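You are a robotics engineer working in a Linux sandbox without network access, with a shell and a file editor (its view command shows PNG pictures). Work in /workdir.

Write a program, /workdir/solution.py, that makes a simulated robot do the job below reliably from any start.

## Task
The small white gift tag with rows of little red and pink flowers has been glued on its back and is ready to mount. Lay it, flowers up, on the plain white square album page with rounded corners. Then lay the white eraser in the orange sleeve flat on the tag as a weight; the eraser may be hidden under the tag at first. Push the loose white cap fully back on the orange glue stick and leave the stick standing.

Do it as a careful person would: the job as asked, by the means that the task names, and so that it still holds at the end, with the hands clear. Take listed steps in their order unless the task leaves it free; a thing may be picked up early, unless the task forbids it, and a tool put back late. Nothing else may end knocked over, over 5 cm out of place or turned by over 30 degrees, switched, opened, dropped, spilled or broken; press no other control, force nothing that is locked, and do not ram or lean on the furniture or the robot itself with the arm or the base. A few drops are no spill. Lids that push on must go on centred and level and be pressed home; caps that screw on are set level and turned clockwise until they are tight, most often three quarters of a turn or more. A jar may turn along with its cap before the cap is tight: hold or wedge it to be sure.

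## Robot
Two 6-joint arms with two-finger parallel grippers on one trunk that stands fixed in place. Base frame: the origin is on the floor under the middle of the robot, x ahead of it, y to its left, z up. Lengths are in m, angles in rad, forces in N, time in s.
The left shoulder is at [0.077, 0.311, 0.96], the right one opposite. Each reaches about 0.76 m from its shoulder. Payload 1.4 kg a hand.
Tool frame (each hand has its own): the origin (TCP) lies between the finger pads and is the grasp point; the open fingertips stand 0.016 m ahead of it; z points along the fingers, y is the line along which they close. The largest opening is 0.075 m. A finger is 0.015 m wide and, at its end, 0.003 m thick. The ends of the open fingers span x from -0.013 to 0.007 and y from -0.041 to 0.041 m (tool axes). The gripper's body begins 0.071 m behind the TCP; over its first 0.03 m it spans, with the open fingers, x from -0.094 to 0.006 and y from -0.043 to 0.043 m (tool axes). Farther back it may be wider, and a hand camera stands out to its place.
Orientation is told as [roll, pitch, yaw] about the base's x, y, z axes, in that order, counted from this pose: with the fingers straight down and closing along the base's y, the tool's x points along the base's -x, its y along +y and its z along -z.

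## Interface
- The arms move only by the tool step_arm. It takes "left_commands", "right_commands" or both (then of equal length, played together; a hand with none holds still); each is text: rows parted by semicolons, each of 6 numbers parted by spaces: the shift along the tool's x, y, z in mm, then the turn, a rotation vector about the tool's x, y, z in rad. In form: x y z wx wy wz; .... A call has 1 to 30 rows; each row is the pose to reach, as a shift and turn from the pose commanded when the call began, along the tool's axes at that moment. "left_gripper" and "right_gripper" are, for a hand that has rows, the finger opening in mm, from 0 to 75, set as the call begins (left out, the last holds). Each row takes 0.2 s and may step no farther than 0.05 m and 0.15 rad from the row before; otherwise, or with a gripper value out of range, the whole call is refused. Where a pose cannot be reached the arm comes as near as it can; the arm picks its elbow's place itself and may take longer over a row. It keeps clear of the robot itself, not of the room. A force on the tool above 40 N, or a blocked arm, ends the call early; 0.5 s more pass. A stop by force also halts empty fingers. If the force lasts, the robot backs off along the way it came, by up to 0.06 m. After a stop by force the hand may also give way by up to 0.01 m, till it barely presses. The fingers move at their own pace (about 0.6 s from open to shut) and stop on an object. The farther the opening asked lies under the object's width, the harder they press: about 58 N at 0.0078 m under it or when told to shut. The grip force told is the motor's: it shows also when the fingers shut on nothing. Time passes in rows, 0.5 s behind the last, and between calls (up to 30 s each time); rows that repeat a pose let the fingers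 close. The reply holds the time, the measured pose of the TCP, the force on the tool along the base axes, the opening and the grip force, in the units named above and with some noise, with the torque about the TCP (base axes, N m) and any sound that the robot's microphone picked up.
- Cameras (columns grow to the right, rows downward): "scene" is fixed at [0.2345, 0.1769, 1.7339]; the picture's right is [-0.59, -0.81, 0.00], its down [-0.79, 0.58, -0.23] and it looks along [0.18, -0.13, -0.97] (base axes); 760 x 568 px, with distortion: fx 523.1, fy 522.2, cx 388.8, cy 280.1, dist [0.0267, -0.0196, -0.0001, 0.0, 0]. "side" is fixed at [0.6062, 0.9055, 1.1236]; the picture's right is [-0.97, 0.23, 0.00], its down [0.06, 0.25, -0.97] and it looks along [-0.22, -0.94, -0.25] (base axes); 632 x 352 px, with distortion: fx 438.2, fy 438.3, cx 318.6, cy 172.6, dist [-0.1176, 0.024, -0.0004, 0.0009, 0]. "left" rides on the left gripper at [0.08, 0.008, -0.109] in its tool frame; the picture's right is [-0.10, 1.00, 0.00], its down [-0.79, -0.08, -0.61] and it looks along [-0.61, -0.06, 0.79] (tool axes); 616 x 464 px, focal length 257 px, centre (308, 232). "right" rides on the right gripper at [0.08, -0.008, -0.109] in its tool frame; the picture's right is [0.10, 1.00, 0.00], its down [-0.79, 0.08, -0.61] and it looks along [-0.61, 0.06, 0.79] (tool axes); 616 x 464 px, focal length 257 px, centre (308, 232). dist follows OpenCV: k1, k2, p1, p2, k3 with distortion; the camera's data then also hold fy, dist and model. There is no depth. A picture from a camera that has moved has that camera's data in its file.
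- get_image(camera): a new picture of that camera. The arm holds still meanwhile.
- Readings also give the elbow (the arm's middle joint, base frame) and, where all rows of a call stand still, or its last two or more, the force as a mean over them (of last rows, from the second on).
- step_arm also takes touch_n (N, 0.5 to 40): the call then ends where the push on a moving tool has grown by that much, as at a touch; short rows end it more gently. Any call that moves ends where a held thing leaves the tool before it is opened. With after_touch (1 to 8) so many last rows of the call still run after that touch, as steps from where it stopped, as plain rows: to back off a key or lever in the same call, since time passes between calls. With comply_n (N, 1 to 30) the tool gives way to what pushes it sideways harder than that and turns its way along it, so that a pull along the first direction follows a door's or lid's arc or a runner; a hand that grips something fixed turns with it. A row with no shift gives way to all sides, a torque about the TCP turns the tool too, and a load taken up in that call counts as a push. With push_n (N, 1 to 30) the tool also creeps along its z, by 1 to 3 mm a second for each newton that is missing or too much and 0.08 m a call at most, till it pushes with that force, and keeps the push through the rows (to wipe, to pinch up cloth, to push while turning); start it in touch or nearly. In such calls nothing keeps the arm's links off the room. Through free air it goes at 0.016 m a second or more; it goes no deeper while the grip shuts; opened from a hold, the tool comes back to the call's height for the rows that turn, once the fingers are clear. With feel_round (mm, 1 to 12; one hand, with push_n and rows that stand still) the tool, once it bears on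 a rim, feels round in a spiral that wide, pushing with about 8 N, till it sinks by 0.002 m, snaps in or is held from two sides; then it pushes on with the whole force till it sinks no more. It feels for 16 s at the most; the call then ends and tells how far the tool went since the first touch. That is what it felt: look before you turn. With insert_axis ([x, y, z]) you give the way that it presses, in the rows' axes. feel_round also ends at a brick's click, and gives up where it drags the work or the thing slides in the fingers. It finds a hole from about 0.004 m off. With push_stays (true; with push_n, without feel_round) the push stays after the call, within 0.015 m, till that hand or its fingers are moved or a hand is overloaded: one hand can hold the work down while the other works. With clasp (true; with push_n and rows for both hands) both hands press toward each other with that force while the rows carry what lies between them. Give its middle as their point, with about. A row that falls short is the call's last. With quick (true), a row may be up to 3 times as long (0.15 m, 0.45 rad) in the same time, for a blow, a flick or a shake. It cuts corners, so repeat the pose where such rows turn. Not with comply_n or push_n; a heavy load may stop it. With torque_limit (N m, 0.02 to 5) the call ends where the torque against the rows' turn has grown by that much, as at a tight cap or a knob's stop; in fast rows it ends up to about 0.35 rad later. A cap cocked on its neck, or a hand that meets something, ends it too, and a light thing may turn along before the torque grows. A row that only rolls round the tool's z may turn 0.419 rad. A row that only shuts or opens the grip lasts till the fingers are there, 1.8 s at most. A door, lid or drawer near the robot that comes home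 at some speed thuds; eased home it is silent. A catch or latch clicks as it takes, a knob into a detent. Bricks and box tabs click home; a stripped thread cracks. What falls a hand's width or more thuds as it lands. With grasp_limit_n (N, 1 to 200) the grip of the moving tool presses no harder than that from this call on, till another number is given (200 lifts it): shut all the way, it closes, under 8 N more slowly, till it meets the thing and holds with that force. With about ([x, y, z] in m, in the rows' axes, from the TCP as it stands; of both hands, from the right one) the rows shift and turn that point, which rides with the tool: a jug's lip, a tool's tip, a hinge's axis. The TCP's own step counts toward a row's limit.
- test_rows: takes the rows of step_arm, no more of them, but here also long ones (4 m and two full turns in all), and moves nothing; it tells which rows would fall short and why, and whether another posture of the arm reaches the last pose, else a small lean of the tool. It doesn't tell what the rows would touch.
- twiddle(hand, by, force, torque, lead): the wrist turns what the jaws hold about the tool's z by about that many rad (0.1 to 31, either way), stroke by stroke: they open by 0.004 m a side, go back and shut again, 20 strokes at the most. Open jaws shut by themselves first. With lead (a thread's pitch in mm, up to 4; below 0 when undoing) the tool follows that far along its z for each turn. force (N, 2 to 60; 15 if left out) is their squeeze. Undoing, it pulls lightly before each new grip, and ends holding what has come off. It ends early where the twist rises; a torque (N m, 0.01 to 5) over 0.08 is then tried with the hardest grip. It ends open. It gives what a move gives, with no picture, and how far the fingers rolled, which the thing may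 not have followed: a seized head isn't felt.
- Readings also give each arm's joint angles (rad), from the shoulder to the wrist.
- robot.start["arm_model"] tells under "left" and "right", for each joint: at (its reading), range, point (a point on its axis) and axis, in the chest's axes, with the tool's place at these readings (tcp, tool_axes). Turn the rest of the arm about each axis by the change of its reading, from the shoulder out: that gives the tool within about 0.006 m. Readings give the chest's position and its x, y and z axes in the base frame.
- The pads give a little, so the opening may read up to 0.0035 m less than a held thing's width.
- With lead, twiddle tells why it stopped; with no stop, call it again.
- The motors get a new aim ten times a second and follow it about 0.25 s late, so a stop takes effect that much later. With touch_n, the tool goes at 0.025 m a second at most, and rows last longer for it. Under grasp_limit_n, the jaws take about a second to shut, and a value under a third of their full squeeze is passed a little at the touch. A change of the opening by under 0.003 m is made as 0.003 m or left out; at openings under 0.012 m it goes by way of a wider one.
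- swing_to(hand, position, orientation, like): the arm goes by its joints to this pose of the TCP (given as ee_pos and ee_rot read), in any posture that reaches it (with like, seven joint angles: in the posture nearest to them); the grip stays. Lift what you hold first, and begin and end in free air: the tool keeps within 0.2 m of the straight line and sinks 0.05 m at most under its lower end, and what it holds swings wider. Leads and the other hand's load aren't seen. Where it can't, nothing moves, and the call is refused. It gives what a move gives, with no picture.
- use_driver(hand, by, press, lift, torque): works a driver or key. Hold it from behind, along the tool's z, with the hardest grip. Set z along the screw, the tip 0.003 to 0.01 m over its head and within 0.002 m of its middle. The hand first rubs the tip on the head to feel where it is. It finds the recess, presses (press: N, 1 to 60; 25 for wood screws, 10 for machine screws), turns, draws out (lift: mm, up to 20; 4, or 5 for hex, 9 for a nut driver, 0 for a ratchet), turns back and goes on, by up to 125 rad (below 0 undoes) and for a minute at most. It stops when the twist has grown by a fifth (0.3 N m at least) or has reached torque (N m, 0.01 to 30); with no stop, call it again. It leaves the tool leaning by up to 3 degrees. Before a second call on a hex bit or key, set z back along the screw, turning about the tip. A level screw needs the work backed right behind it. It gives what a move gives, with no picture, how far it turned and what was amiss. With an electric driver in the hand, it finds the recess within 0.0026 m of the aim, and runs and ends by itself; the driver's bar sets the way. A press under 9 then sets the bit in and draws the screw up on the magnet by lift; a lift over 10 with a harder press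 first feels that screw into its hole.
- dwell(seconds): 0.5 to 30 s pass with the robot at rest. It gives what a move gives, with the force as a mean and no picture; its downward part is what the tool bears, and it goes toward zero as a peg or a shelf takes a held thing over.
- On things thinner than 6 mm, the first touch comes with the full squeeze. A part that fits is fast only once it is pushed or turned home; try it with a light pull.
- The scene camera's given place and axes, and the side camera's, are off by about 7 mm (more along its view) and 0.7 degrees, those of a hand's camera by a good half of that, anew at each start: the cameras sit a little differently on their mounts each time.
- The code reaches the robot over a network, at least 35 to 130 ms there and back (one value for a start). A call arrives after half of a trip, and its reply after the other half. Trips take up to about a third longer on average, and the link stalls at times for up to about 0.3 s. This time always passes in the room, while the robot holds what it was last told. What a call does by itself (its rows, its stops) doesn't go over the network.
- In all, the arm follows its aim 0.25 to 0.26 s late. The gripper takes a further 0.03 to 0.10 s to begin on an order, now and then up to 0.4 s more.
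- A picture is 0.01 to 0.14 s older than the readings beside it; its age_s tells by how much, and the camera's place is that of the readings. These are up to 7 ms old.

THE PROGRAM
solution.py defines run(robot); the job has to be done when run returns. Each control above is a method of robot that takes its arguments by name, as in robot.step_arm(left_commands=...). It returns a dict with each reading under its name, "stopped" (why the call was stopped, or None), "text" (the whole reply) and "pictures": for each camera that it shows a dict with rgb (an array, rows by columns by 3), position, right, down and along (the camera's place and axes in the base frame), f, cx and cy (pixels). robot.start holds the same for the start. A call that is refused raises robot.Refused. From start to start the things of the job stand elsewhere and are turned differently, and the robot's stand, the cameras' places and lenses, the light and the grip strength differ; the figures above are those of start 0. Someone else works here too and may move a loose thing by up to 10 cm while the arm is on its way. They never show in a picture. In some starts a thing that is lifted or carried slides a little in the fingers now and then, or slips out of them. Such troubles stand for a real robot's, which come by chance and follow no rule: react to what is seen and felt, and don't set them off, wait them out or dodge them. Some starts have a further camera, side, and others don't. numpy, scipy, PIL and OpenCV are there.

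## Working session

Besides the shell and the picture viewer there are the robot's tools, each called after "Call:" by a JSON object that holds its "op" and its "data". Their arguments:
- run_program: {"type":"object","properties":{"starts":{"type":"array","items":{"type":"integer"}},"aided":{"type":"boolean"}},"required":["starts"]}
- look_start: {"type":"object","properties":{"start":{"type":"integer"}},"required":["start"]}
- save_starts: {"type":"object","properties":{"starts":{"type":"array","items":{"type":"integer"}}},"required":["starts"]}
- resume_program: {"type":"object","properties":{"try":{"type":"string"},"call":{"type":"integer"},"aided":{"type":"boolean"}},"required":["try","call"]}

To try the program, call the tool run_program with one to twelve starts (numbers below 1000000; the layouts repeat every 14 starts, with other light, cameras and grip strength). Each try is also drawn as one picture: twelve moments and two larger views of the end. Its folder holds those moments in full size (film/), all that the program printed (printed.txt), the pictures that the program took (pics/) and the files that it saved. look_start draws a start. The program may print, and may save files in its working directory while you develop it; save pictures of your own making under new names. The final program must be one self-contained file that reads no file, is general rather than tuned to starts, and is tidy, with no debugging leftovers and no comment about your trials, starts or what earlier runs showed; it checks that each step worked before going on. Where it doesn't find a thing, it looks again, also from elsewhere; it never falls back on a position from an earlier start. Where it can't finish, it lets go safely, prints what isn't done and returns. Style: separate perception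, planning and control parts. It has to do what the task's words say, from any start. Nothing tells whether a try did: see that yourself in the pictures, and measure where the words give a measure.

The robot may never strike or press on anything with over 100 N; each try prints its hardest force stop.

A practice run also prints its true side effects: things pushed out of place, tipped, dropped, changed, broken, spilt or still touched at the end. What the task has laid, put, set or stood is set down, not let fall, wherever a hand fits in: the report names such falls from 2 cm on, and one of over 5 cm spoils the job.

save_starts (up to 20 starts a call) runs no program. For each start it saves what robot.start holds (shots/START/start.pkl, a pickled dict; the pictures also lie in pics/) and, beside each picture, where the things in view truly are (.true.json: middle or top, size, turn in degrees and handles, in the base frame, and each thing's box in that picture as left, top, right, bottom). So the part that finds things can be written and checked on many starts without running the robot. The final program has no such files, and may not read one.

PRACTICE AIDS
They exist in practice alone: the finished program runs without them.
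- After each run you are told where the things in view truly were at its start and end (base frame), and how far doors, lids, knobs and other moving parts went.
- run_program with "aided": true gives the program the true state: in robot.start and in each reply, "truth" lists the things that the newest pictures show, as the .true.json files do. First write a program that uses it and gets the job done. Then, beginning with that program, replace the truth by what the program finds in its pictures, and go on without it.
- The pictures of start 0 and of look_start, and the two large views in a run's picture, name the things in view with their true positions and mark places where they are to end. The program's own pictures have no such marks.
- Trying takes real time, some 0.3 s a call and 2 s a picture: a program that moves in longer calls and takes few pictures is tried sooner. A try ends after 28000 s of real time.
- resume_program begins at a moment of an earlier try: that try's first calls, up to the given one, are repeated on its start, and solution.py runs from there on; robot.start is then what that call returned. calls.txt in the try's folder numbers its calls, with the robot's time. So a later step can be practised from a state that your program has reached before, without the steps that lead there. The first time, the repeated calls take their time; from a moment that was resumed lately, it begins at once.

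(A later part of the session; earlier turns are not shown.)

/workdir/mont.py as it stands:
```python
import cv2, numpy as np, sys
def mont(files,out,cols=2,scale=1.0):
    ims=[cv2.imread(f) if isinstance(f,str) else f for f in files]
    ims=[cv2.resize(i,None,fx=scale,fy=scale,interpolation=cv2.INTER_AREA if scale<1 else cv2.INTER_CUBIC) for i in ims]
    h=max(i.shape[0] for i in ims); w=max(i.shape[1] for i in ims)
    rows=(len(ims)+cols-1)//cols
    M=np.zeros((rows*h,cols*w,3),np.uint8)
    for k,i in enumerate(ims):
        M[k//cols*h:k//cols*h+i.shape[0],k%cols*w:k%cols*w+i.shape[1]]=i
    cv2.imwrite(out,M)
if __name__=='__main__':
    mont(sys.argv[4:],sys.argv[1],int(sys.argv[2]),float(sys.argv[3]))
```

```bash
cd /workdir; cat src/30_finding.py src/60_control.py
```

```text
# ======================================================================================
# Perception: finding the things
# ======================================================================================

WORK_AREA = np.array([[0.26, -0.52], [0.80, 0.48]])    # what the arms can reach of the table
PETAL_REDNESS = 0.035                                  # over that of the paper


class TopView:
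    """A level plane as a camera shows it, on a grid whose columns run along x and rows along y."""

    def __init__(self, view, height, area=WORK_AREA, step=1.5 * MM):
        self.corner, self.step, self.height = area[0], step, height
        x, y = np.meshgrid(*(np.arange(low, high, step) for low, high in area.T))
        places = np.stack([x, y, np.full_like(x, height)], -1)
        pixels = view.project(places).astype(np.float32)
        self.valid = view.shows(pixels) & (apply(inverse(view.pose), places)[..., 2] > 0.03)
        self.rgb = cv2.remap(view.smooth, pixels[..., 0], pixels[..., 1], cv2.INTER_LINEAR)

    def patches(self, mask, gap=3):
        """Pose and size of the smallest rectangle round each patch; x is its short way."""
        disc = cv2.getStructuringElement(cv2.MORPH_ELLIPSE, (gap, gap))
        mask = cv2.morphologyEx(np.uint8(mask & self.valid), cv2.MORPH_CLOSE, disc)
        found = []
        for contour in cv2.findContours(mask, cv2.RETR_EXTERNAL, cv2.CHAIN_APPROX_SIMPLE)[0]:
            middle, size, angle = cv2.minAreaRect(contour)
            pose = flat_pose([*(self.corner + np.array(middle) * self.step), self.height],
                             (angle + 90 * (size[0] > size[1])) * DEG)
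            found.append((pose, (np.sort(size) + 1) * self.step))
        return found


class Patches:
    """The white and the orange patches on the table, as first hints of where things are."""

    def __init__(self, view):
        top = TopView(view, TABLE)
        self.table = np.median(top.rgb[top.valid], axis=0) + 1 if top.valid.any() else np.ones(3)
        shade = top.rgb / self.table
        self.white = top.patches(shade[..., 2] > 1.3)
        self.orange = top.patches(is_orange(shade) & (shade[..., 0] > 0.8))


def is_orange(shade, ratio=1.55):
    """Shades are colours divided by the table's colour; the ratio is that of red to blue."""
    return shade[..., 0] > ratio * shade[..., 2]


def is_white(shade):
    return (shade[..., 2] > 1.1) & ~is_orange(shade)


def redness(rgb):
    return (rgb[..., 0] - rgb[..., 1]) / (rgb[..., 0] + rgb[..., 1] + 1)


def grid(xs, ys, height=0.0):
    """Points over a level rectangle, from measures in mm."""
    return MM * np.array([[x, y, height] for x in np.arange(*xs, 1.5) for y in np.arange(*ys, 1.5)])


class Kind:
    """How one of the job's things is recognised.

    Its origin rests at the given height. A fit counts from the given quality on. Only an outline
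    that tells its own tilt well may level a hand's camera. Each sort of thing gives `hints` (rough
    places in a view), `guesses` (poses to fit from) and `looks_right` (a test of the colours).
    """

    def __init__(self, name, shape, height, quality, levels):
        self.name, self.shape, self.height = name, shape, height
        self.quality, self.levels = quality, levels

    def doubt(self, view):
        tilt = view.lean_doubt if self.levels else 0.5 * DEG
        return np.array([0.012, 0.012, view.rise_doubt, tilt, tilt, 10 * DEG])

    def grounded(self, view, pose, above=0.0):
        """The thing upright at its height, such that its part this far up shows where pose does."""
        place = view.on_level(view.project(pose[:3, 3]), self.height + above)[0]
        return flat_pose(place - above * UP, yaw_of(pose))

    def variants(self, pose):
        """The poses that are hard to tell from this one."""
        return [pose]


class CardKind(Kind):
    """A white card, plain or with flowers."""

    def __init__(self, name, shape, height, quality, flowered):
        super().__init__(name, shape, height, quality, levels=True)
        self.size, self.flowered = np.sort(np.ptp(shape.corners, axis=0)[:2]), flowered

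    def hints(self, view):
        return [self.grounded(view, pose) for pose, size in view.patches.white
                if np.all(np.abs(size / self.size - 1) < 0.3)]

    guesses = hints

    def variants(self, pose):
        return [pose, pose @ flat_pose([0, 0, 0], np.pi if self.flowered else np.pi / 2)]

    def looks_right(self, view, pose):
        if not self.flowered:
            return True
        colours = view.colours(apply(pose, grid((-20, 20), (-27, 27))))
        return (len(colours) > 50 and is_white(colours / view.patches.table).mean() > 0.6
                and np.ptp(np.percentile(redness(colours), [20, 90])) > 0.022)


class EraserKind(Kind):
    """An orange sleeve with white rubber standing out of one end."""

    def __init__(self, shape, height, quality):
        super().__init__("eraser", shape, height, quality, levels=False)

    def hints(self, view):
        return [self.grounded(view, pose, 10 * MM) for pose, size in view.patches.orange
                if 15 * MM < size[0] < 50 * MM and 28 * MM < size[1] < 65 * MM]

    def guesses(self, view):
        return [pose @ flat_pose(-10 * MM * heading(yaw), yaw)
                for pose in self.hints(view) for yaw in np.arange(4) * np.pi / 2]

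    def looks_right(self, view, pose):
        sleeve, rubber = (view.colours(apply(pose, grid(xs, (-7, 8), 12))) / view.patches.table
                          for xs in ((-5, 26), (-28, -12)))
        return (min(len(sleeve), len(rubber)) > 10 and is_orange(sleeve).mean() > 0.5
                and is_orange(rubber).mean() < 0.3 and is_white(rubber).mean() > 0.5)


class RoundKind(Kind):
    """A round thing on its foot, white at the height `white`, with or without the orange body."""

    def __init__(self, name, shape, quality, white, orange):
        super().__init__(name, shape, TABLE, quality, levels=orange)
        self.white, self.orange = white, orange

    def doubt(self, view):
        return np.r_[super().doubt(view)[:5], 1e-3]

    def hints(self, view):
        return [flat_pose(self.grounded(view, pose, self.white)[:3, 3])
                for pose, size in view.patches.white
                if 12 * MM < size[0] < 65 * MM and size[1] < 160 * MM]

    def guesses(self, view):
        for hint in self.hints(view):
            radius = 12 * MM * view.focal[0] / np.linalg.norm(hint[:3, 3] - view.pose[:3, 3])
            yield from search_outline(view, self.shape, hint, int(radius), 2)

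    def looks_right(self, view, pose):
        toward = bearing(apply(inverse(pose), view.pose[:3, 3]))
        heights = range(14, 58, 3) if self.orange else range(4, 32, 2)
        wall = [12.8 * heading(toward + angle) + height * UP
                for angle in np.linspace(-0.9, 0.9, 7) for height in heights]
        shade = view.colours(apply(pose, MM * np.array(wall))) / view.patches.table
        fitting = is_orange(shade, 1.2) if self.orange else is_white(shade)    # dull from above
        return len(shade) > 10 and fitting.mean() > 0.4


PAGE_TOP = TABLE + 0.4 * MM
TAG_KIND = CardKind("floral tag", TAG, TABLE + 12.4 * MM, 0.8, flowered=True)
FALLEN_TAG_KIND = CardKind("floral tag", TAG, PAGE_TOP, 0.8, flowered=True)
PAGE_KIND = CardKind("album page", PAGE, PAGE_TOP, 0.85, flowered=False)
ERASER_KIND = EraserKind(ERASER, TABLE, 0.5)
WEIGHT_KIND = EraserKind(SLEEVE_ON_PAPER, PAGE_TOP + 0.4 * MM, 0.55)
CAP_KIND = RoundKind("cap", CAP, 0.7, 22 * MM, orange=False)
STICK_KIND = RoundKind("glue stick", STICK, 0.48, 71 * MM, orange=True)
CAPPED_KIND = RoundKind("capped glue stick", CAPPED_STICK, 0.5, 85 * MM, orange=True)


def best_fit(view, kind, guesses, least_visible):
    """The best of the fits from these guesses that look like the thing, or None."""
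    doubt = kind.doubt(view)
    fits = [fit_outline(view, kind.shape, guess, doubt, prior=kind.grounded(view, guess))
            for guess in guesses]
    say("    fits", kind.name, [(round(float(f.quality), 2), round(float(f.visible), 2), int(kind.looks_right(view, f.pose))) for f in sorted(fits, key=lambda f: -f.quality)[:3]])  # DEV
    fits = [fit for fit in fits if fit.quality > kind.quality and fit.visible > least_visible
            and abs(fit.position[2] - kind.height) < 0.035 and kind.looks_right(view, fit.pose)]
    return max(fits, key=lambda fit: fit.quality, default=None)


def guesses_round(view, shape, expected, radius):
    """The expected pose and the best matches within radius pixels of it."""
    return [expected] + search_outline(view, shape, expected, radius, 2)


def locate_near(view, kind, expected, radius):
    """The thing's sighting within radius pixels of where it is expected, or None."""
    return best_fit(view, kind, guesses_round(view, kind.shape, expected, radius), 0.3)


def locate(view, kind, expected=None):
    """The thing's sighting, sought round the expected pose and then in the whole picture."""
    def best(guesses):
        variants = [pose for guess in guesses for pose in kind.variants(guess)]
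        return best_fit(view, kind, variants, 0.6)

    near = expected is not None and best(guesses_round(view, kind.shape, expected, 45))
    return near or best(kind.guesses(view))


def confirm(view, kind, expected):
    """The sighting of a thing that is still in place, though shaded or half hidden, or None."""
    fit = fit_outline(view, kind.shape, expected, kind.doubt(view))
    say("    confirm %.2f" % fit.quality, fit.visible, (fit.position - expected[:3, 3]) / MM)  # DEV
    in_place = np.linalg.norm(fit.position - expected[:3, 3]) < 8 * MM
    return fit if in_place and fit.quality > 0.65 * kind.quality and fit.visible > 0.3 else None


def relocate(view, kind, expected, leeway):
    """The sighting of a thing that should be within the leeway of where it was, or None."""
    shifts = [np.zeros(3)] + [leeway / 2 * heading(angle * DEG) for angle in range(0, 360, 60)]
    near = (locate_near(view, kind, shifted(expected, shift), 25) for shift in shifts)
    return next(filter(None, near), None) or locate(view, kind) or confirm(view, kind, expected)


def locate_flowers(view, page, yaw):
    """The pose of the tag on or by the page, told by its flowers, or None; yaw is roughly known."""
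    top = TopView(view, page[2, 3], page[:2, 3] + np.array([[-0.075], [0.075]]), 0.7 * MM)
    colours = view.colours(apply(page, grid((-36, 36), (-34, 34))))
    if len(colours) < 50:
        return None
    paper = np.median(colours, axis=0)
    light = ndimage.binary_fill_holes(top.rgb[..., 0] > 0.5 * (paper + view.patches.table)[0])
    red = redness(top.rgb) > redness(paper) + PETAL_REDNESS
    inner = ndimage.binary_erosion(light, iterations=2)
    petals = ndimage.binary_opening(red & inner, np.ones((2, 2)))
    for pose, size in top.patches(petals, gap=25):
        say("    flowers", (size / MM).round())  # DEV
        if 30 * MM < size[0] < 56 * MM < size[1] < 76 * MM:
            yaw += wrapped(yaw_of(pose) - yaw, np.pi)
            return flat_pose(pose[:3, 3] + FLOWERS_OFF_CENTRE * heading(yaw), yaw)
    return None


def flowers_show(view, tag):
    """Whether there are petals on what the view shows of the tag's place."""
    shades = redness(view.colours(apply(tag, grid((-25, 25), (-27, 27)))))
    say("    petals", len(shades), np.mean(shades > np.median(shades) + PETAL_REDNESS))  # DEV
    return len(shades) > 30 and np.mean(shades > np.median(shades) + PETAL_REDNESS) > 0.025


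def locate_table_edge(view, place):
    """The pose of the first long edge on the way from the place to the robot."""
    doubt = np.r_[10 * MM, [1e-4] * 4, 3 * DEG]
    for x in np.arange(place[0, 3], WORK_AREA[0, 0], -5 * MM):
        fit = fit_outline(view, TABLE_EDGE, flat_pose([x, place[1, 3], TABLE]), doubt)
        if fit.support > 0.65 and fit.visible > 0.25:
            say("    edge", fit.position, fit.support, fit.visible)  # DEV
            return fit.pose
    raise Trouble("the table's edge is not to be seen")


def locate_held(view, shape, tool, held):
    """The pose in the tool frame of a thing between the pads; it changes if the thing has slid."""
    expected = tool @ held
    axes = axes_from(expected[:3, 3] - view.pose[:3, 3], tool[:3, 1])
    doubt = np.array([3 * MM, 0.7 * MM, 0.3 * MM, 0.7 * DEG, 2 * DEG, 0.7 * DEG])
    in_place = fit_outline(view, shape, expected, doubt / 100, (2,), axes=axes)
    fits = [fit_outline(view, shape, guess, doubt, (4, 3, 2, 2), expected, axes)
            for guess in guesses_round(view, shape, expected, 20)]
    best = max(fits, key=lambda fit: fit.quality)
    say("    held %.2f" % in_place.quality, [round(float(f.quality), 2) for f in fits], step_between(held, inverse(tool) @ best.pose) * np.repeat([1e3, 57.3], 3))  # DEV
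    has_slid = best.quality > max(0.45, in_place.quality + 0.15)
    return inverse(tool) @ best.pose if has_slid else held


def card_shows(view, tool):
    """Whether a card stands out of the shut fingers; seen edge on, it is a light line."""
    line = view.project(apply(tool, MM * np.array([[x, 0, 35] for x in range(12, 32, 2)])))
    across = np.arange(-22, 22.5, 0.5)[:, None, None] * np.array([1.0, 0.0])
    profile = sample(view.tone("red"), line + across)[..., 0].mean(1)
    ridge = profile[14:-14] / np.maximum(profile[:-28], profile[28:])
    say("    ridge %.2f" % ridge.max())  # DEV
    return ridge.max() > 1.15


def locate_neck(view, cap, foot):
    """The stick under the cap that sits on it, as the pose of its neck's top, or None.

    A neck inside the cap looks much like one that stands out from under it, so both are tried:
    each is a place and its doubt, in mm from the cap's mouth.
    """
    mouth = cap[:3, 3]
    upright = make_pose(mouth, axes_from(mouth - foot, np.cross(UP, mouth - view.pose[:3, 3])))
    inside = [((0, 0, depth), (0.7, 0.7, 5)) for depth in range(-12, 15, 3)]
    on_rim = [((ahead, 0, 0), (3, 1.5, 0.5)) for ahead in (-6, -3, 3, 6, 9)]
    fits = [fit_outline(view, BODY_FROM_NECK, upright @ make_pose(MM * np.array(place)),
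                        np.r_[MM * np.array(doubt), 3 * DEG, 3 * DEG, 1e-3], axes=upright[:3, :3])
            for place, doubt in inside + on_rim]
    best = max(fits, key=lambda fit: fit.quality)
    say("    neck", [round(float(f.quality), 2) for f in fits])  # DEV
    return best.pose if best.quality > 0.45 else None


def is_capped(view, stick):
    """Whether the stick that stands about here looks more like a capped than like an open one."""
    capped, opened = (max(fit_outline(view, kind.shape, guess, kind.doubt(view)).quality
                          for guess in guesses_round(view, kind.shape, stick, 20))
                      for kind in (CAPPED_KIND, STICK_KIND))
    res("  capped %.2f open %.2f" % (capped, opened))  # DEV
    return capped > opened

# ======================================================================================
# Control
# ======================================================================================

JOINT_STIFFNESS = np.array([80.0, 80.0, 80.0, 10.0, 10.0, 10.0])    # N m per rad
MOST_ROWS, LONGEST_SHIFT, LONGEST_TURN = 30, 0.045, 0.14            # of a call, and of its rows


class Arm:
    """One arm with its gripper and camera. It leads each joint by that joint's friction."""

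    def __init__(self, robot, side):
        self.robot, self.side = robot, side
        self.motors = Kinematics(robot.start, side)    # the arm as its readings tell it
        self.calibration = Calibration(self.motors)
        self.reading = self.joints = self.opening = None
        self.parked, self.sounds = False, ""
        self.load = None      # the pose of what the fingers hold, in the tool frame
        self.source = None    # the tool's pose where it took that
        self.read(robot.start)
        self.aim = self.reading
        picture = robot.start["pictures"][side]
        self.mount = fit_mount(picture, inverse(self.reading) @ camera_pose(picture), self.opening)

    def read(self, reply):
        def reading(name):
            return np.array(reply[f"{self.side}_{name}"], float)

        rotation = Rotation.from_euler("xyz", reading("ee_rot")).as_matrix() @ FINGERS_DOWN
        self.reading = make_pose(reading("ee_pos"), rotation)
        joints = reading("joint angles")[self.motors.moving]
        self.joints = self.motors.solve(self.reading, joints)[0]
        self.opening = float(reading("width"))
        self.sounds += str(reply.get("heard", ""))

    def order(self, control, aim, **arguments):
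        """Calls one of the robot's controls, which is to leave the hand with this aim."""
        try:
            reply = control(**arguments)
        except self.robot.Refused as refusal:
            raise Trouble(f"the {self.side} arm refused a move ({refusal})") from refusal
        self.read(reply)
        self.aim, self.parked = aim, False
        record(self, reply)  # DEV
        if reply["stopped"]:
            self.aim = self.reading
            if "held thing left" in reply["stopped"]:
                self.load = None
            raise Trouble(f"the {self.side} arm did not get through ({reply['stopped']})")

    @property
    def kinematics(self):
        """The arm as it really is, as far as the camera has shown."""
        return self.calibration.kinematics

    @property
    def pose(self):
        return self.kinematics.forward(self.joints)

    def look(self):
        """A view from the hand's camera with the fingers left out."""
        picture = self.robot.get_image(camera=self.side)["pictures"][self.side]
        view = View(picture, self.pose @ self.mount, *self.calibration.doubts(self.joints))
        keep(view, picture, self)  # DEV
        for hull in Fingers(self.opening).hulls:
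            view.hide(apply(self.pose, hull), 2)
        return view

    def friction(self):
        """How far each joint trails its aim; the shoulder's share grows with its load."""
        wrist = self.kinematics.chain(self.joints)[1][3]
        reach = level_distance(wrist, self.kinematics.base)
        return np.array([2.5, 4 + 27 * reach, 6.0, 4.0, 4.5, 4.5]) * 1e-3

    def play(self, aims, opening=None, **options):
        """Commands these poses, one to a row."""
        path = []
        for last, aim in zip([self.aim, *aims], aims):
            path += between(last, aim, steps_needed(last, aim, LONGEST_SHIFT, LONGEST_TURN))
        if opening is not None:
            options[f"{self.side}_gripper"] = opening / MM
        for first in range(0, len(path), MOST_ROWS):
            poses = path[first:first + MOST_ROWS]
            rows = [step_between(np.eye(4), inverse(self.aim) @ pose) for pose in poses]
            options[f"{self.side}_commands"] = "; ".join(
                "%.3f %.3f %.3f %.6f %.6f %.6f" % (*row[:3] / MM, *row[3:]) for row in rows)
            self.order(self.robot.step_arm, poses[-1], **options)

    def follow(self, poses, hold=0, **options):
        """Leads the tool through these poses, and holds the last for so many rows."""
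        friction, joints, aims = self.friction(), self.joints, []
        lead = np.zeros(6)
        for pose in poses:
            following = self.kinematics.solve(pose, joints)[0]
            lead = np.clip(lead + (following - joints) / 0.002 * friction, -friction, friction)
            joints = following
            aims.append(self.motors.forward(joints + lead))
        self.play(aims + aims[-1:] * hold, **options)

    def move(self, *goals, pace=0.012, **options):
        """Goes straight from goal to goal, by pace metres a row."""
        path = [self.pose]
        for goal in goals:
            path += between(path[-1], goal, steps_needed(path[-1], goal, pace, 0.08))
        self.follow(path[1:], **options)

    def lift(self, height, **options):
        self.move(shifted(self.pose, height * UP), **options)

    def settle(self, goal, tolerance, point=(0, 0, 0), tries=6):
        """Corrects until the tool's point lies within the tolerance (level, upward) of the goal.

        Where the hand rests on something, the goal is raised a little.
        """
        for _ in range(tries):
            before = apply(self.pose, point)
            miss = apply(goal, point) - before
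            if np.hypot(*miss[:2]) <= tolerance[0] and abs(miss[2]) <= tolerance[1]:
                return
            self.move(goal, pace=0.005)
            progress = np.linalg.norm(apply(self.pose, point) - before)
            if np.linalg.norm(miss) > 3 * MM and progress < 0.5 * MM:
                goal = shifted(goal, 1.5 * MM * UP)
                self.move(shifted(goal, 2 * MM * UP), pace=0.005)
                res("  rests")  # DEV
        if np.linalg.norm(apply(goal, point) - apply(self.pose, point)) > 6 * MM:
            raise Trouble(f"the {self.side} hand does not get to its place")

    def press(self, poses, point, force):
        """Takes these poses while it pushes straight down through the tool's point, by leading the
        soft joints beyond them."""
        joints, goals = self.joints, []
        lead = self.friction() * [0, 0.8, 0.4, 0, 0, 0]
        for pose in poses:
            joints = self.kinematics.solve(pose, joints)[0]
            torques = self.kinematics.jacobian(joints, point)[1][:3].T @ (-force * UP)
            goals.append(joints + torques / JOINT_STIFFNESS + lead)
        start = self.motors.solve(self.aim, self.joints)[0]
        ramp = [start + (goals[0] - start) * share for share in (0.25, 0.5, 0.75)]
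        self.play([self.motors.forward(aim) for aim in ramp + goals + goals[-1:]])

    def grip(self, opening, rows=2, **options):
        self.play([self.aim] * rows, opening, **options)

    def swing(self, pose):
        """Goes through free air by the joints and comes to rest."""
        joints = self.kinematics.posture(pose)[0]
        goal = self.motors.forward(joints)
        like = np.zeros(len(self.motors.moving))
        like[self.motors.moving] = joints
        angles = Rotation.from_matrix(goal[:3, :3] @ FINGERS_DOWN).as_euler("xyz")
        self.order(self.robot.swing_to, goal, hand=self.side, position=goal[:3, 3].tolist(),
                   orientation=angles.tolist(), like=like.tolist())
        self.play([goal])

    def aloft(self, pose):
        """The pose raised to the safe height, and drawn back where the arm's reach asks for it."""
        raised = shifted(pose, max(0, SAFE_HEIGHT - pose[2, 3]) * UP)
        inward = unit((self.kinematics.base - pose[:3, 3]) * [1, 1, 0])
        options = [shifted(raised, back * inward) for back in (0, 0.02, 0.04, 0.07)]
        return next((near for near in options if self.kinematics.posture(near)[1] > 0), raised)

    def climb(self):
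        if self.pose[2, 3] < SAFE_HEIGHT - 0.02:
            self.move(self.aloft(self.pose))

    def travel(self, pose):
        """Goes to a pose by way of the safe height."""
        self.climb()
        self.swing(self.aloft(pose))
        if pose[2, 3] < SAFE_HEIGHT - 0.01:
            self.move(pose, hold=1)

    def park(self):
        """Takes the hand out of the other arm's and the scene camera's way."""
        if not self.parked:
            self.climb()
            self.swing(make_pose([0.27, 0.47 if self.side == "left" else -0.47, 1.0], FINGERS_DOWN))
            self.parked = True
```

```bash
cd /workdir; cat src/50_planning.py; cat dev/load.py; sed -n 95,135p runs/064_start118/calls.txt; ls runs/064_start118/
```

```text
# ======================================================================================
# Planning: hand poses, and the choice between them
# ======================================================================================

SAFE_HEIGHT = TABLE + 0.14    # the tool passes over everything in the work area
ROBOT_FRONT = 0.10            # a low hand's body stays ahead of this, clear of the robot's shelf
FULL_OPENING = 75 * MM
TAG_OPENING = 14 * MM
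STROKE_OPENING = 22 * MM
CAP_OPENING = 42 * MM
TAG_AHEAD = 40 * MM           # how far the held tag stands out of the fingertips
HOOK_TILT = 22                # degrees that the cap leans while it is hooked over the neck
TIP = (0, 0, FINGERTIP)       # the point between the fingertips, in the tool's axes
CAMERA = MM * np.array([80, 0, -109])


class Attitude:
    """How a hand is turned: where its fingers head, how steeply they dip, and its roll."""

    def __init__(self, yaw, dip, roll=0.0):
        self.yaw, self.dip, self.ahead = yaw, dip, heading(yaw)
        along = np.cos(dip) * self.ahead - np.sin(dip) * UP
        self.rotation = turn(along * roll) @ axes_from(along, heading(yaw + np.pi / 2))

    def at(self, thing, ahead, up, point=(0, 0, 0)):
        """The tool pose with its point this many mm ahead of the thing's origin and above it."""
        target = thing[:3, 3] + MM * (ahead * self.ahead + up * UP)
        return make_pose(target - self.rotation @ point, self.rotation)


class Pinch(Attitude):
    """One finger above the other, to hold a card by its faces."""

    def __init__(self, yaw, dip):
        super().__init__(yaw, dip, np.pi / 2)

    def tip_at(self, thing, ahead, up, opening=TAG_OPENING):
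        """The same as `at` for the inner edge of the lower fingertip."""
        return self.at(thing, ahead, up, (0, -opening / 2, FINGERTIP))

    def laying(self, page, lift=0.0):
        """The held tag's far edge is this many mm over its place on the page."""
        return shifted(self.lowering(page, self.dip, 0), lift * MM * UP)

    def lowering(self, page, slope, opening):
        """The tag slopes by this angle from the fingertip to its far edge, which is in place."""
        ahead, up = 25 - TAG_AHEAD / MM * np.cos(slope), 1 + TAG_AHEAD / MM * np.sin(slope)
        return self.tip_at(page, ahead, up, opening)


def filled(corners):
    """The corners of a convex part and points between them."""
    shares = np.linspace(0, 1, 6)[:, None]
    return np.vstack([one + shares * (other - one) for one, other in combinations(corners, 2)])


# The gripper's body, the wrist and the camera's bracket, as boxes in the tool's axes.
HAND_BODY = MM * np.vstack([filled(np.array(list(product(*spans)), float)) for spans in (
    ((7, -94), (-50, 50), (-68, -120)), ((0, -90), (-40, 40), (-120, -220)),
    ((0, 92), (-18, 18), (-100, -122)))])


def gap(points, obstacles):
    """The points' least distance from standing things, each given by its foot and its height."""
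    gaps = [np.maximum(np.hypot(*(points - foot)[:, :2].T) - 14 * MM, points[:, 2] - TABLE - height)
            for foot, height in obstacles]
    return np.min(gaps, initial=1.0)


def clearance(poses, opening, obstacles):
    """How far the hand keeps from the obstacles, from the table and from the robot."""
    fingers = np.vstack([filled(hull) for hull in Fingers(opening).hulls[:4]])
    body = np.vstack([apply(pose, HAND_BODY) for pose in poses])
    points = np.vstack([body] + [apply(pose, fingers) for pose in poses])
    rearmost, _, lowest = body.min(0)
    return min(gap(points, obstacles), 3 * (lowest - TABLE), rearmost - ROBOT_FRONT)


class Planner:
    """Chooses for one arm the attitudes that it reaches with room to spare, clear of obstacles."""

    def __init__(self, kinematics, obstacles):
        self.kinematics, self.obstacles = kinematics, obstacles

    def outward(self, pose):
        """The bearing from the shoulder to the pose."""
        return bearing(pose[:3, 3] - self.kinematics.base)

    def facing(self, yaw, pose):
        """Of the two ways along a line, the one that leads away from the shoulder."""
        return self.outward(pose) + wrapped(yaw - self.outward(pose), np.pi)

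    def margin(self, pose):
        return self.kinematics.posture(pose)[1]

    def comfort(self, poses, opening, passed=()):
        """1 where all is well with room to spare, below 0 where the poses can't be taken."""
        room = clearance([*poses, *passed], opening, self.obstacles)
        return min(1, min(map(self.margin, poses)) / 0.15, room / 0.02)

    @staticmethod
    def best(options, comfort, what):
        """Of the options, each (drawback, choice), the one with the most comfort less drawback."""
        top_score, top_choice = -np.inf, None
        for drawback, choice in sorted(options, key=lambda option: option[0]):
            if 1 - drawback <= top_score:
                break
            ease = comfort(choice)
            if ease > 0 and ease - drawback > top_score:
                top_score, top_choice = ease - drawback, choice
        if top_choice is None:
            raise Trouble(f"the arm finds no way to {what}")
        say("  plan", what, "score %.2f" % top_score, [(round(a.yaw / DEG), round(a.dip / DEG)) for a in np.ravel(top_choice) if hasattr(a, "dip")])  # DEV
        return top_choice

    def looking(self, place):
        """A pose at the safe height from which the hand's camera sees the place and round it."""
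        up = (SAFE_HEIGHT - place[2, 3]) / MM
        poses = [Attitude(self.outward(place), dip * DEG).at(place, -back, up)
                 for dip, back in ((66, 40), (58, 65), (50, 100), (42, 150), (36, 200))]
        return next((pose for pose in poses if self.margin(pose) > 0.05), poses[-1])

    def tag_pick(self, tag):
        """The lower finger goes under a long edge of the tag."""
        def comfort(pinch):
            poses = [pinch.tip_at(tag, -36, -8.4), pinch.tip_at(tag, -15, 33)]
            return self.comfort(poses, TAG_OPENING)

        options = [((dip - 31) / 30 + abs(skew) / 60,
                    Pinch(yaw_of(tag) + (side + skew) * DEG, dip * DEG))
                   for side, dip, skew in product((0, 180), (31, 35, 40, 45, 52), (0, -15, 15))]
        return self.best(options, comfort, "take the tag")

    @staticmethod
    def along_edge(edge, tag):
        """The camera looks along the table's edge from just inside, which hides its front face."""
        inside = edge @ flat_pose([30 * MM, apply(inverse(edge), tag[:3, 3])[1], 0])
        return Attitude(yaw_of(edge) - np.pi / 2, 72 * DEG).at(inside, -10, 140)

    def tag_berth(self, tag, edge, others):
        """A pose to draw the tag to, past the others, in which it overhangs the table's edge."""
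        def comfort(berth):
            way = np.linspace(tag[:3, 3], berth[:3, 3], 12)[3:]
            room = min(level_distance(point, other[:3, 3]) for point in way for other in others)
            reach = self.margin(Pinch(yaw_of(berth), 35 * DEG).tip_at(berth, -40, -8))
            return min(1, room / 0.1, reach / 0.15)

        abreast = apply(inverse(edge), tag[:3, 3])[1]
        options = [(2 * abs(aside), edge @ flat_pose([9 * MM, abreast + aside, 0]))
                   for aside in np.arange(-10, 11) * 0.02]
        return self.best(options, comfort, "draw the tag to the table's edge")

    def tag_stroke(self, tag, berth):
        """The start and the end for fingertips that press on the tag. It follows them half way."""
        toward = heading(bearing(berth[:3, 3] - tag[:3, 3]))
        length = min(level_distance(berth[:3, 3], tag[:3, 3]) + 0.02, 0.075)
        twist = np.clip(wrapped(yaw_of(berth) - yaw_of(tag), np.pi), -20 * DEG, 20 * DEG)
        ends = [(self.outward(tag) - twist, shifted(tag, -0.012 * toward)),
                (self.outward(tag) + twist, shifted(tag, (length - 0.012) * toward))]
        options = [((70 - dip) / 60,
                    [Attitude(yaw, dip * DEG).at(place, 0, -6, TIP) for yaw, place in ends])
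                   for dip in (70, 62, 55, 48)]
        return self.best(options, lambda poses: self.comfort(poses, STROKE_OPENING), "draw the tag")

    def tag_lay(self, page, start):
        """The tag is to lie as square with the page as the arm allows."""
        def comfort(pinch):
            poses = [pinch.laying(page, 30), pinch.laying(page), pinch.tip_at(page, -45, 10)]
            return self.comfort(poses, TAG_OPENING, between(start, poses[0], 4))

        options = []
        for side, skew in product((0, 90, 180, 270), (0, -10, 10, -20, 20, -32, 32, 45)):
            yaw = yaw_of(page) + (side + skew) * DEG
            aside = abs(wrapped(yaw - self.outward(page)))
            options += [(abs(skew) / 70 + (dip - 31) / 60 + aside / 5, Pinch(yaw, dip * DEG))
                        for dip in (31, 40, 50) if aside < 72 * DEG]
        return self.best(options, comfort, "lay the tag")

    def eraser_lays(self, tag, dip):
        """The options to lay the eraser, which is best laid along the tag."""
        return [(abs(skew) / 90, Attitude(self.facing(yaw_of(tag), tag) + skew * DEG, dip))
                for skew in (0, -12, 12, -24, 24, -45, 45)]

    def eraser_comfort(self, attitude, place):
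        return self.comfort([attitude.at(place, 0, up) for up in (17, 55)], FULL_OPENING)

    def eraser_pick(self, eraser, tag):
        """It is taken by its ends, with a dip at which it can be laid on the tag, too."""
        def comfort(pair):
            return min(self.eraser_comfort(pair[0], eraser), self.eraser_comfort(pair[1], tag))

        yaw = self.facing(yaw_of(eraser) + np.pi / 2, eraser)
        options = [(abs(dip - 62) / 80 + drawback, (Attitude(yaw, dip * DEG), laying))
                   for dip in (82, 72, 62, 55, 48, 42, 37)
                   for drawback, laying in self.eraser_lays(tag, dip * DEG)]
        return self.best(options, comfort, "move the eraser")[0]

    def eraser_lay(self, tag, dip):
        return self.best(self.eraser_lays(tag, dip),
                         lambda laying: self.eraser_comfort(laying, tag), "lay the eraser")

    def capping_comfort(self, stick, dip):
        return self.margin(Attitude(self.outward(stick), dip).at(stick, 0, 136)) / 0.12

    def cap_pick(self, cap, stick):
        """It is taken in the camera's sight, with a dip at which it can be held over the stick."""
        def comfort(taking):
            poses = [taking.at(cap, 0, up) for up in (28, 70)]
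            sight = np.vstack([np.linspace(apply(pose, CAMERA), cap[:3, 3] + height * UP, 16)
                               for pose in poses for height in (0, CAP_HEIGHT)])
            return min(gap(sight, self.obstacles) / 0.012 - 0.5, self.comfort(poses, CAP_OPENING),
                       self.capping_comfort(stick, taking.dip))

        options = [(max((66 - dip) / 60, (dip - 66) / 30) + abs(skew) / 150,
                    Attitude(self.outward(cap) + skew * DEG, dip * DEG))
                   for dip in (82, 74, 66, 62, 58, 54, 50, 45, 40) for skew in range(-108, 109, 12)]
        return self.best(options, comfort, "move the cap")

import glob,pickle,json,os,sys
_src=''.join(open(f).read() for f in sorted(glob.glob('/workdir/src/[0-9]*.py')))
exec(compile(_src,'all','exec'))
np.set_printoptions(precision=2,suppress=True,linewidth=170)
def start(s): return pickle.load(open(f'/workdir/shots/{s}/start.pkl','rb'))
def true_things(s):
    th={}
    for f in glob.glob(f'/workdir/shots/{s}/pics/*.true.json'):
        for t in json.load(open(f))['things']: th[t['name']]=t
    return th
def draw(view,items,scale=3,pad=25,box=None):
    im=cv2.resize(view.rgb.astype('uint8')[...,::-1],None,fx=scale,fy=scale,interpolation=cv2.INTER_CUBIC); allp=[]
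    for k,(shape,pose) in enumerate(items):
        o=shape.outline(apply(inverse(pose),view.pose[:3,3])); _,px,n=o.seen(view,pose); allp.append(px)
        for p,ok in zip(px,view.shows(px)): cv2.circle(im,tuple(np.round((p+.5)*scale-.5).astype(int).clip(-9999,9999).tolist()),1,[(0,255,0),(255,255,0),(255,0,255),(0,255,255)][k%4] if ok else (0,0,255),-1)
    if box is None:
        a=np.vstack(allp); box=np.r_[a.min(0)-pad,a.max(0)+pad]
    b=(np.array(box).clip(0,None)*scale).astype(int)
    return im[b[1]:b[3],b[0]:b[2]]
sys.path.insert(0,'/workdir')
from mont import mont
def record(*a): pass
def keep(*a): pass
def say(*a): pass
def res(*a): pass
def pics(run):
    out=[]
    with open(f'/workdir/runs/{run}/pics.pkl','rb') as f:
        while True:
            try: out.append(pickle.load(f))
            except EOFError: return out
def view_of(p):
    v=View(p['picture'],p['pose'])
    if p['side']:
        for hull in Fingers(p['opening']).hulls: v.hide(apply(p['tool'],hull),2)
    return v
def nominal_mount(side):
    sign = 1 if side == "left" else -1
    along, right = [-0.6092, -0.0597 * sign, 0.7908], [-0.0975 * sign, 0.9952, 0]
    return make_pose([0.08, 0.008 * sign, -0.109], axes_from(along, np.cross(along, right)))
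95 114.4 s step_arm
96 114.5 s get_image
97 115.9 s step_arm
98 116.7 s step_arm
99 116.8 s get_image
100 117.8 s step_arm
101 117.8 s get_image
102 118.8 s step_arm
103 119.6 s step_arm
104 119.6 s get_image
105 121.6 s step_arm
106 124.0 s step_arm
107 124.1 s get_image
108 125.9 s step_arm
109 128.2 s step_arm
110 129.8 s step_arm
111 134.6 s step_arm
112 138.8 s step_arm
113 140.4 s step_arm
114 142.6 s step_arm
115 143.3 s step_arm
116 143.4 s get_image
117 145.5 s step_arm
118 146.8 s swing_to
119 147.6 s step_arm
120 147.7 s get_image
121 149.6 s swing_to
122 150.4 s step_arm
123 150.4 s get_image
124 152.2 s swing_to
125 153.0 s step_arm
126 153.1 s get_image
127 154.8 s swing_to
128 155.6 s step_arm
129 155.7 s get_image
130 157.2 s swing_to
131 158.0 s step_arm
132 158.1 s get_image
133 159.8 s swing_to
134 160.6 s step_arm
135 160.7 s get_image
calls.txt
film
film.png
pics
printed.txt
solution.py
```

```bash
cd /workdir; ls runs/064_start118/pics | tr '\n' ' ' | cut -c1-2500; echo; cat runs/064_start118/pics/125_right.json; cat dev/pshow.py; cat src/40_kinematics.py | sed -n 60,113p
```

```text
000_left.json 000_left.png 000_right.json 000_right.png 000_scene.json 000_scene.png 000_side.json 000_side.png 003_scene.json 003_scene.png 006_left.json 006_left.png 012_left.json 012_left.png 017_left.json 017_left.png 026_left.json 026_left.png 027_scene.json 027_scene.png 030_left.json 030_left.png 032_left.json 032_left.png 047_left.json 047_left.png 048_left.json 048_left.png 052_left.json 052_left.png 055_left.json 055_left.png 062_left.json 062_left.png 064_left.json 064_left.png 068_left.json 068_left.png 074_left.json 074_left.png 078_left.json 078_left.png 080_left.json 080_left.png 086_left.json 086_left.png 092_scene.json 092_scene.png 095_right.json 095_right.png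 099_right.json 099_right.png 101_right.json 101_right.png 106_right.json 106_right.png 108_right.json 108_right.png 111_right.json 111_right.png 113_right.json 113_right.png 116_right.json 116_right.png 118_right.json 118_right.png 122_right.json 122_right.png 125_right.json 125_right.png 137_scene.json 137_scene.png 141_right.json 141_right.png 144_scene.json 144_scene.png 147_right.json 147_right.png 150_right.json 150_right.png 153_right.json 153_right.png 157_right.json 157_right.png 160_right.json 160_right.png 163_right.json 163_right.png 167_right.json 167_right.png 170_right.json 170_right.png 173_right.json 173_right.png 176_right.json 176_right.png 180_right.json 180_right.png 183_scene.json 183_scene.png 186_right.json 186_right.png 189_scene.json 189_scene.png 192_right.json 192_right.png 195_right.json 195_right.png 198_right.json 198_right.png 202_right.json 202_right.png 205_right.json 205_right.png 208_right.json 208_right.png 211_right.json 211_right.png 215_right.json 215_right.png 218_right.json 218_right.png 221_right.json 221_right.png 224_right.json 224_right.png 227_scene.json 227_scene.png 230_right.json 230_right.png 233_scene.json 233_scene.png 236_right.json 236_right.png 239_right.json 239_right.png 242_right.json 242_right.png 245_right.json 245_right.png 249_right.json 249_right.png 252_right.json 252_right.png 255_scene.json 255_scene.png 258_right.json 258_right.png 261_right.json 261_right.png 264_right.json 264_right.png 267_right.json 267_right.png 270_right.json 270_right.png 274_right.json 274_right.png 277_right.json 277_right.png 280_right.json 280_right.png 283_right.json 283_right.png 286_right.json 286_right.png 289_right.json 289_right.png 293_scene.json 293_scene.png 296_right.json 296_right.png 299_scene.json 299_scene.png 302_right.json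 

{"position": [0.4974, -0.1755, 0.9333], "right": [-0.3989, 0.9167, -0.0217], "down": [0.366, 0.1809, 0.9128], "along": [0.8407, 0.3563, -0.4077], "f": 256.8, "cx": 308.0, "cy": 232.0, "age_s": 0.029}import sys,cv2
sys.path.insert(0,'/workdir')
from mont import mont
run=sys.argv[1]; sc=float(sys.argv[2]); ims=[]
for k in sys.argv[3:]:
    im=cv2.imread(f'/workdir/runs/{run}/pics/{k}.png')[70:400,110:510].copy()
    cv2.putText(im,str(k),(5,20),0,.7,(0,255,0),2); ims.append(im)
mont(ims,'v/a.png',max(1,min(len(ims),int(1300/(400*sc)))),sc)
        swivel = bearing(goal[:3, 3] - self.base) * self.axes[0, 2]
        seed = np.array([swivel, 0.6, 1.5, 0.4, np.pi / 2, 0])
        tool, _, axes = self.chain(seed)
        seed[5] = np.clip(step_between(tool, goal)[3:] @ axes[5], -1.9, 1.9)
        joints, miss = self.solve(goal, seed)
        return joints, self.margin(joints) if miss < 0.5 * MM else -miss

    def corrected(self, offsets, shift):
        """The same arm with these offsets added to its joints' readings, and shifted as a whole."""
        other = copy(self)
        other.rest = self.rest - offsets
        other.points, other.tool = self.points + shift, shifted(self.tool, shift)
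        return other


class Calibration:
    """A Kalman filter for an arm's reading errors: an offset for each joint, and a shift.

    The offsets are large at the wrist only, and in the start posture the tool is nearly in place.
    """

    DOUBT = np.r_[np.array([0.4, 0.4, 0.4, 3, 3, 3]) * DEG, 20 * MM, 20 * MM, 20 * MM]
    DRIFT = np.r_[np.array([0.05, 0.1, 0.1, 0.3, 0.3, 0.3]) * DEG, 0, 0, 1 * MM]

    def __init__(self, motors):
        self.motors = self.kinematics = motors
        self.errors, self.covariance = np.zeros(9), np.diag(self.DOUBT ** 2)
        self.update(self.sensitivity(motors.rest)[:3], np.zeros(3), np.full(3, 2 * MM))

    def sensitivity(self, joints, point=(0, 0, 0)):
        """How the errors shift and turn a point that rides with the tool."""
        return np.c_[self.kinematics.jacobian(joints, point)[1], np.eye(6, 3)]

    def update(self, rows, misses, noise):
        spread = self.covariance @ rows.T
        gain = spread @ np.linalg.inv(rows @ spread + np.diag(noise ** 2))
        self.errors += gain @ misses
        self.covariance += np.diag(self.DRIFT ** 2) - gain @ spread.T
        self.kinematics = self.motors.corrected(self.errors[:6], self.errors[6:])

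    def level_by(self, joints, seen, height, tilt_too):
        """Learns from a thing that stands upright at this height, and gives its pose anew."""
        relative = inverse(self.kinematics.forward(joints)) @ seen
        misses = np.r_[height - seen[2, 3], np.cross(seen[:3, 2], UP)[:2]]
        noise = np.r_[0.1 * MM, [0.25 * DEG if tilt_too else 90 * DEG] * 2]
        self.update(self.sensitivity(joints, relative[:3, 3])[2:5], misses, noise)
        say("    level miss %.1f" % (misses[0] / MM), misses[1:] / DEG, "errors", (self.errors / np.repeat([DEG, MM], [6, 3])).round(1))  # DEV
        return self.kinematics.forward(joints) @ relative

    def doubts(self, joints):
        """How far the tool's tilt and its height may be off."""
        rows = self.sensitivity(joints)
        spread = np.sqrt(np.diag(rows @ self.covariance @ rows.T))
        return spread[3:5].max() + 0.6 * DEG, spread[2] + 1.5 * MM
```

```bash
cd /workdir; python3 dev/pshow.py 064_start118 1 116_right 118_right 122_right 125_right; cat dev/hooks.py
```

```text
import pickle as _pickle
np.set_printoptions(precision=2, suppress=True, linewidth=170)
_PICS, _MOVES = [], []
def say(*a):
    with open("dev.txt", "a") as f: print(*a, file=f)
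def record(arm, reply):
    arm.force = np.array(reply[arm.side + "_force"])
    if hasattr(arm, "aim"):
        _MOVES.append((arm.side, reply["t"], arm.aim, arm.pose, arm.joints, arm.force, arm.opening))
        arm.raw = reply; arm.torque = np.array(reply[arm.side + "_wrist_torque"]); arm.lead = arm.motors.solve(arm.aim, arm.joints)[0] - arm.joints
        say("   ", arm.side[0], "t %.1f" % reply["t"], "p", (arm.pose[:3, 3] / MM).round(1), "lag", (step_between(arm.reading, arm.aim)[:3] / MM).round(1),
            "lead", (arm.lead * 1e3).round(0), "F", arm.force, "w %.1f" % (arm.opening / MM), "g", reply[arm.side + "_grip_force"], reply["stopped"] or "", reply.get("heard", ""))
        extra = [l for l in reply["text"].splitlines() if not l.startswith(("left", "right", "chest", "t:"))]
        if extra: say("    TEXT", extra)
def keep(view, picture, arm=None):
    k = len(_PICS); _PICS.append(1)
    say("    PIC", k, arm.side if arm else "scene")
    with open("pics.pkl", "ab") as f:
        _pickle.dump(dict(truth={n: t for n, t in _LAST.items() if n in ('floral tag', 'album page', 'eraser', 'glue stick', 'glue stick cap')}, picture=picture, pose=view.pose, side=arm and arm.side, tool=arm and arm.pose, joints=arm and arm.joints, opening=arm and arm.opening, mount=arm and arm.mount, load=arm and arm.load, doubts=(view.lean_doubt, view.rise_doubt)), f)
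def truth(r): return {t["name"]: t for t in r["truth"]}
def peek(robot, cam, names=None):
    r = robot.get_image(camera=cam); keep(View(r["pictures"][cam]), r["pictures"][cam])
    for n, t in truth(r).items():
        if names and n in names: say("    TRUE", n, t["centre"], t.get("size"), t.get("yaw"), t.get("tilt"), t.get("foot_top_z"))
    return truth(r)
def hand_axes(yaw, dip, roll):
    z = np.cos(dip) * heading(yaw) - np.sin(dip) * UP
    return turn(z * roll) @ axes_from(z, heading(yaw + np.pi / 2))
def res(*a):
    say('RES',*a)
    with open('res.txt','a') as f: print(*a,file=f)
_TRUTH = {}
def note_truth(reply):
    global _LAST
    _LAST = {t["name"]: t for t in reply.get("truth", [])}; _TRUTH.update(_LAST)
def true_offset(robot, a, b):
    if a not in _TRUTH or b not in _TRUTH: return ""
    return "true", (np.array(_TRUTH[a]["centre"]) - _TRUTH[b]["centre"]) / MM, _TRUTH[a]["yaw"], _TRUTH[b]["yaw"]
def true_all(robot):
    return " ".join("%s%s%s/%s" % (n.split()[-1], (np.array(_TRUTH[n]["centre"]) / MM).round().astype(int).tolist(), round(_TRUTH[n]["yaw"]), _TRUTH[n].get("tilt")) for n in ("floral tag", "album page", "eraser", "glue stick", "glue stick cap") if n in _TRUTH).replace(", ", ",")
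def true_cap(robot):
    if "truth" not in robot.start: return ""
    t=_LAST; c=t.get('glue stick cap'); st=t.get('glue stick'); return c and (c['centre'][2],c['tilt']),st and st['tilt']

class spy:
    def __init__(self, robot): self._r = robot
    def __getattr__(self, n): return getattr(self._r, n)
    def get_image(self, **k):
        reply = self._r.get_image(**k); note_truth(reply); return reply
```

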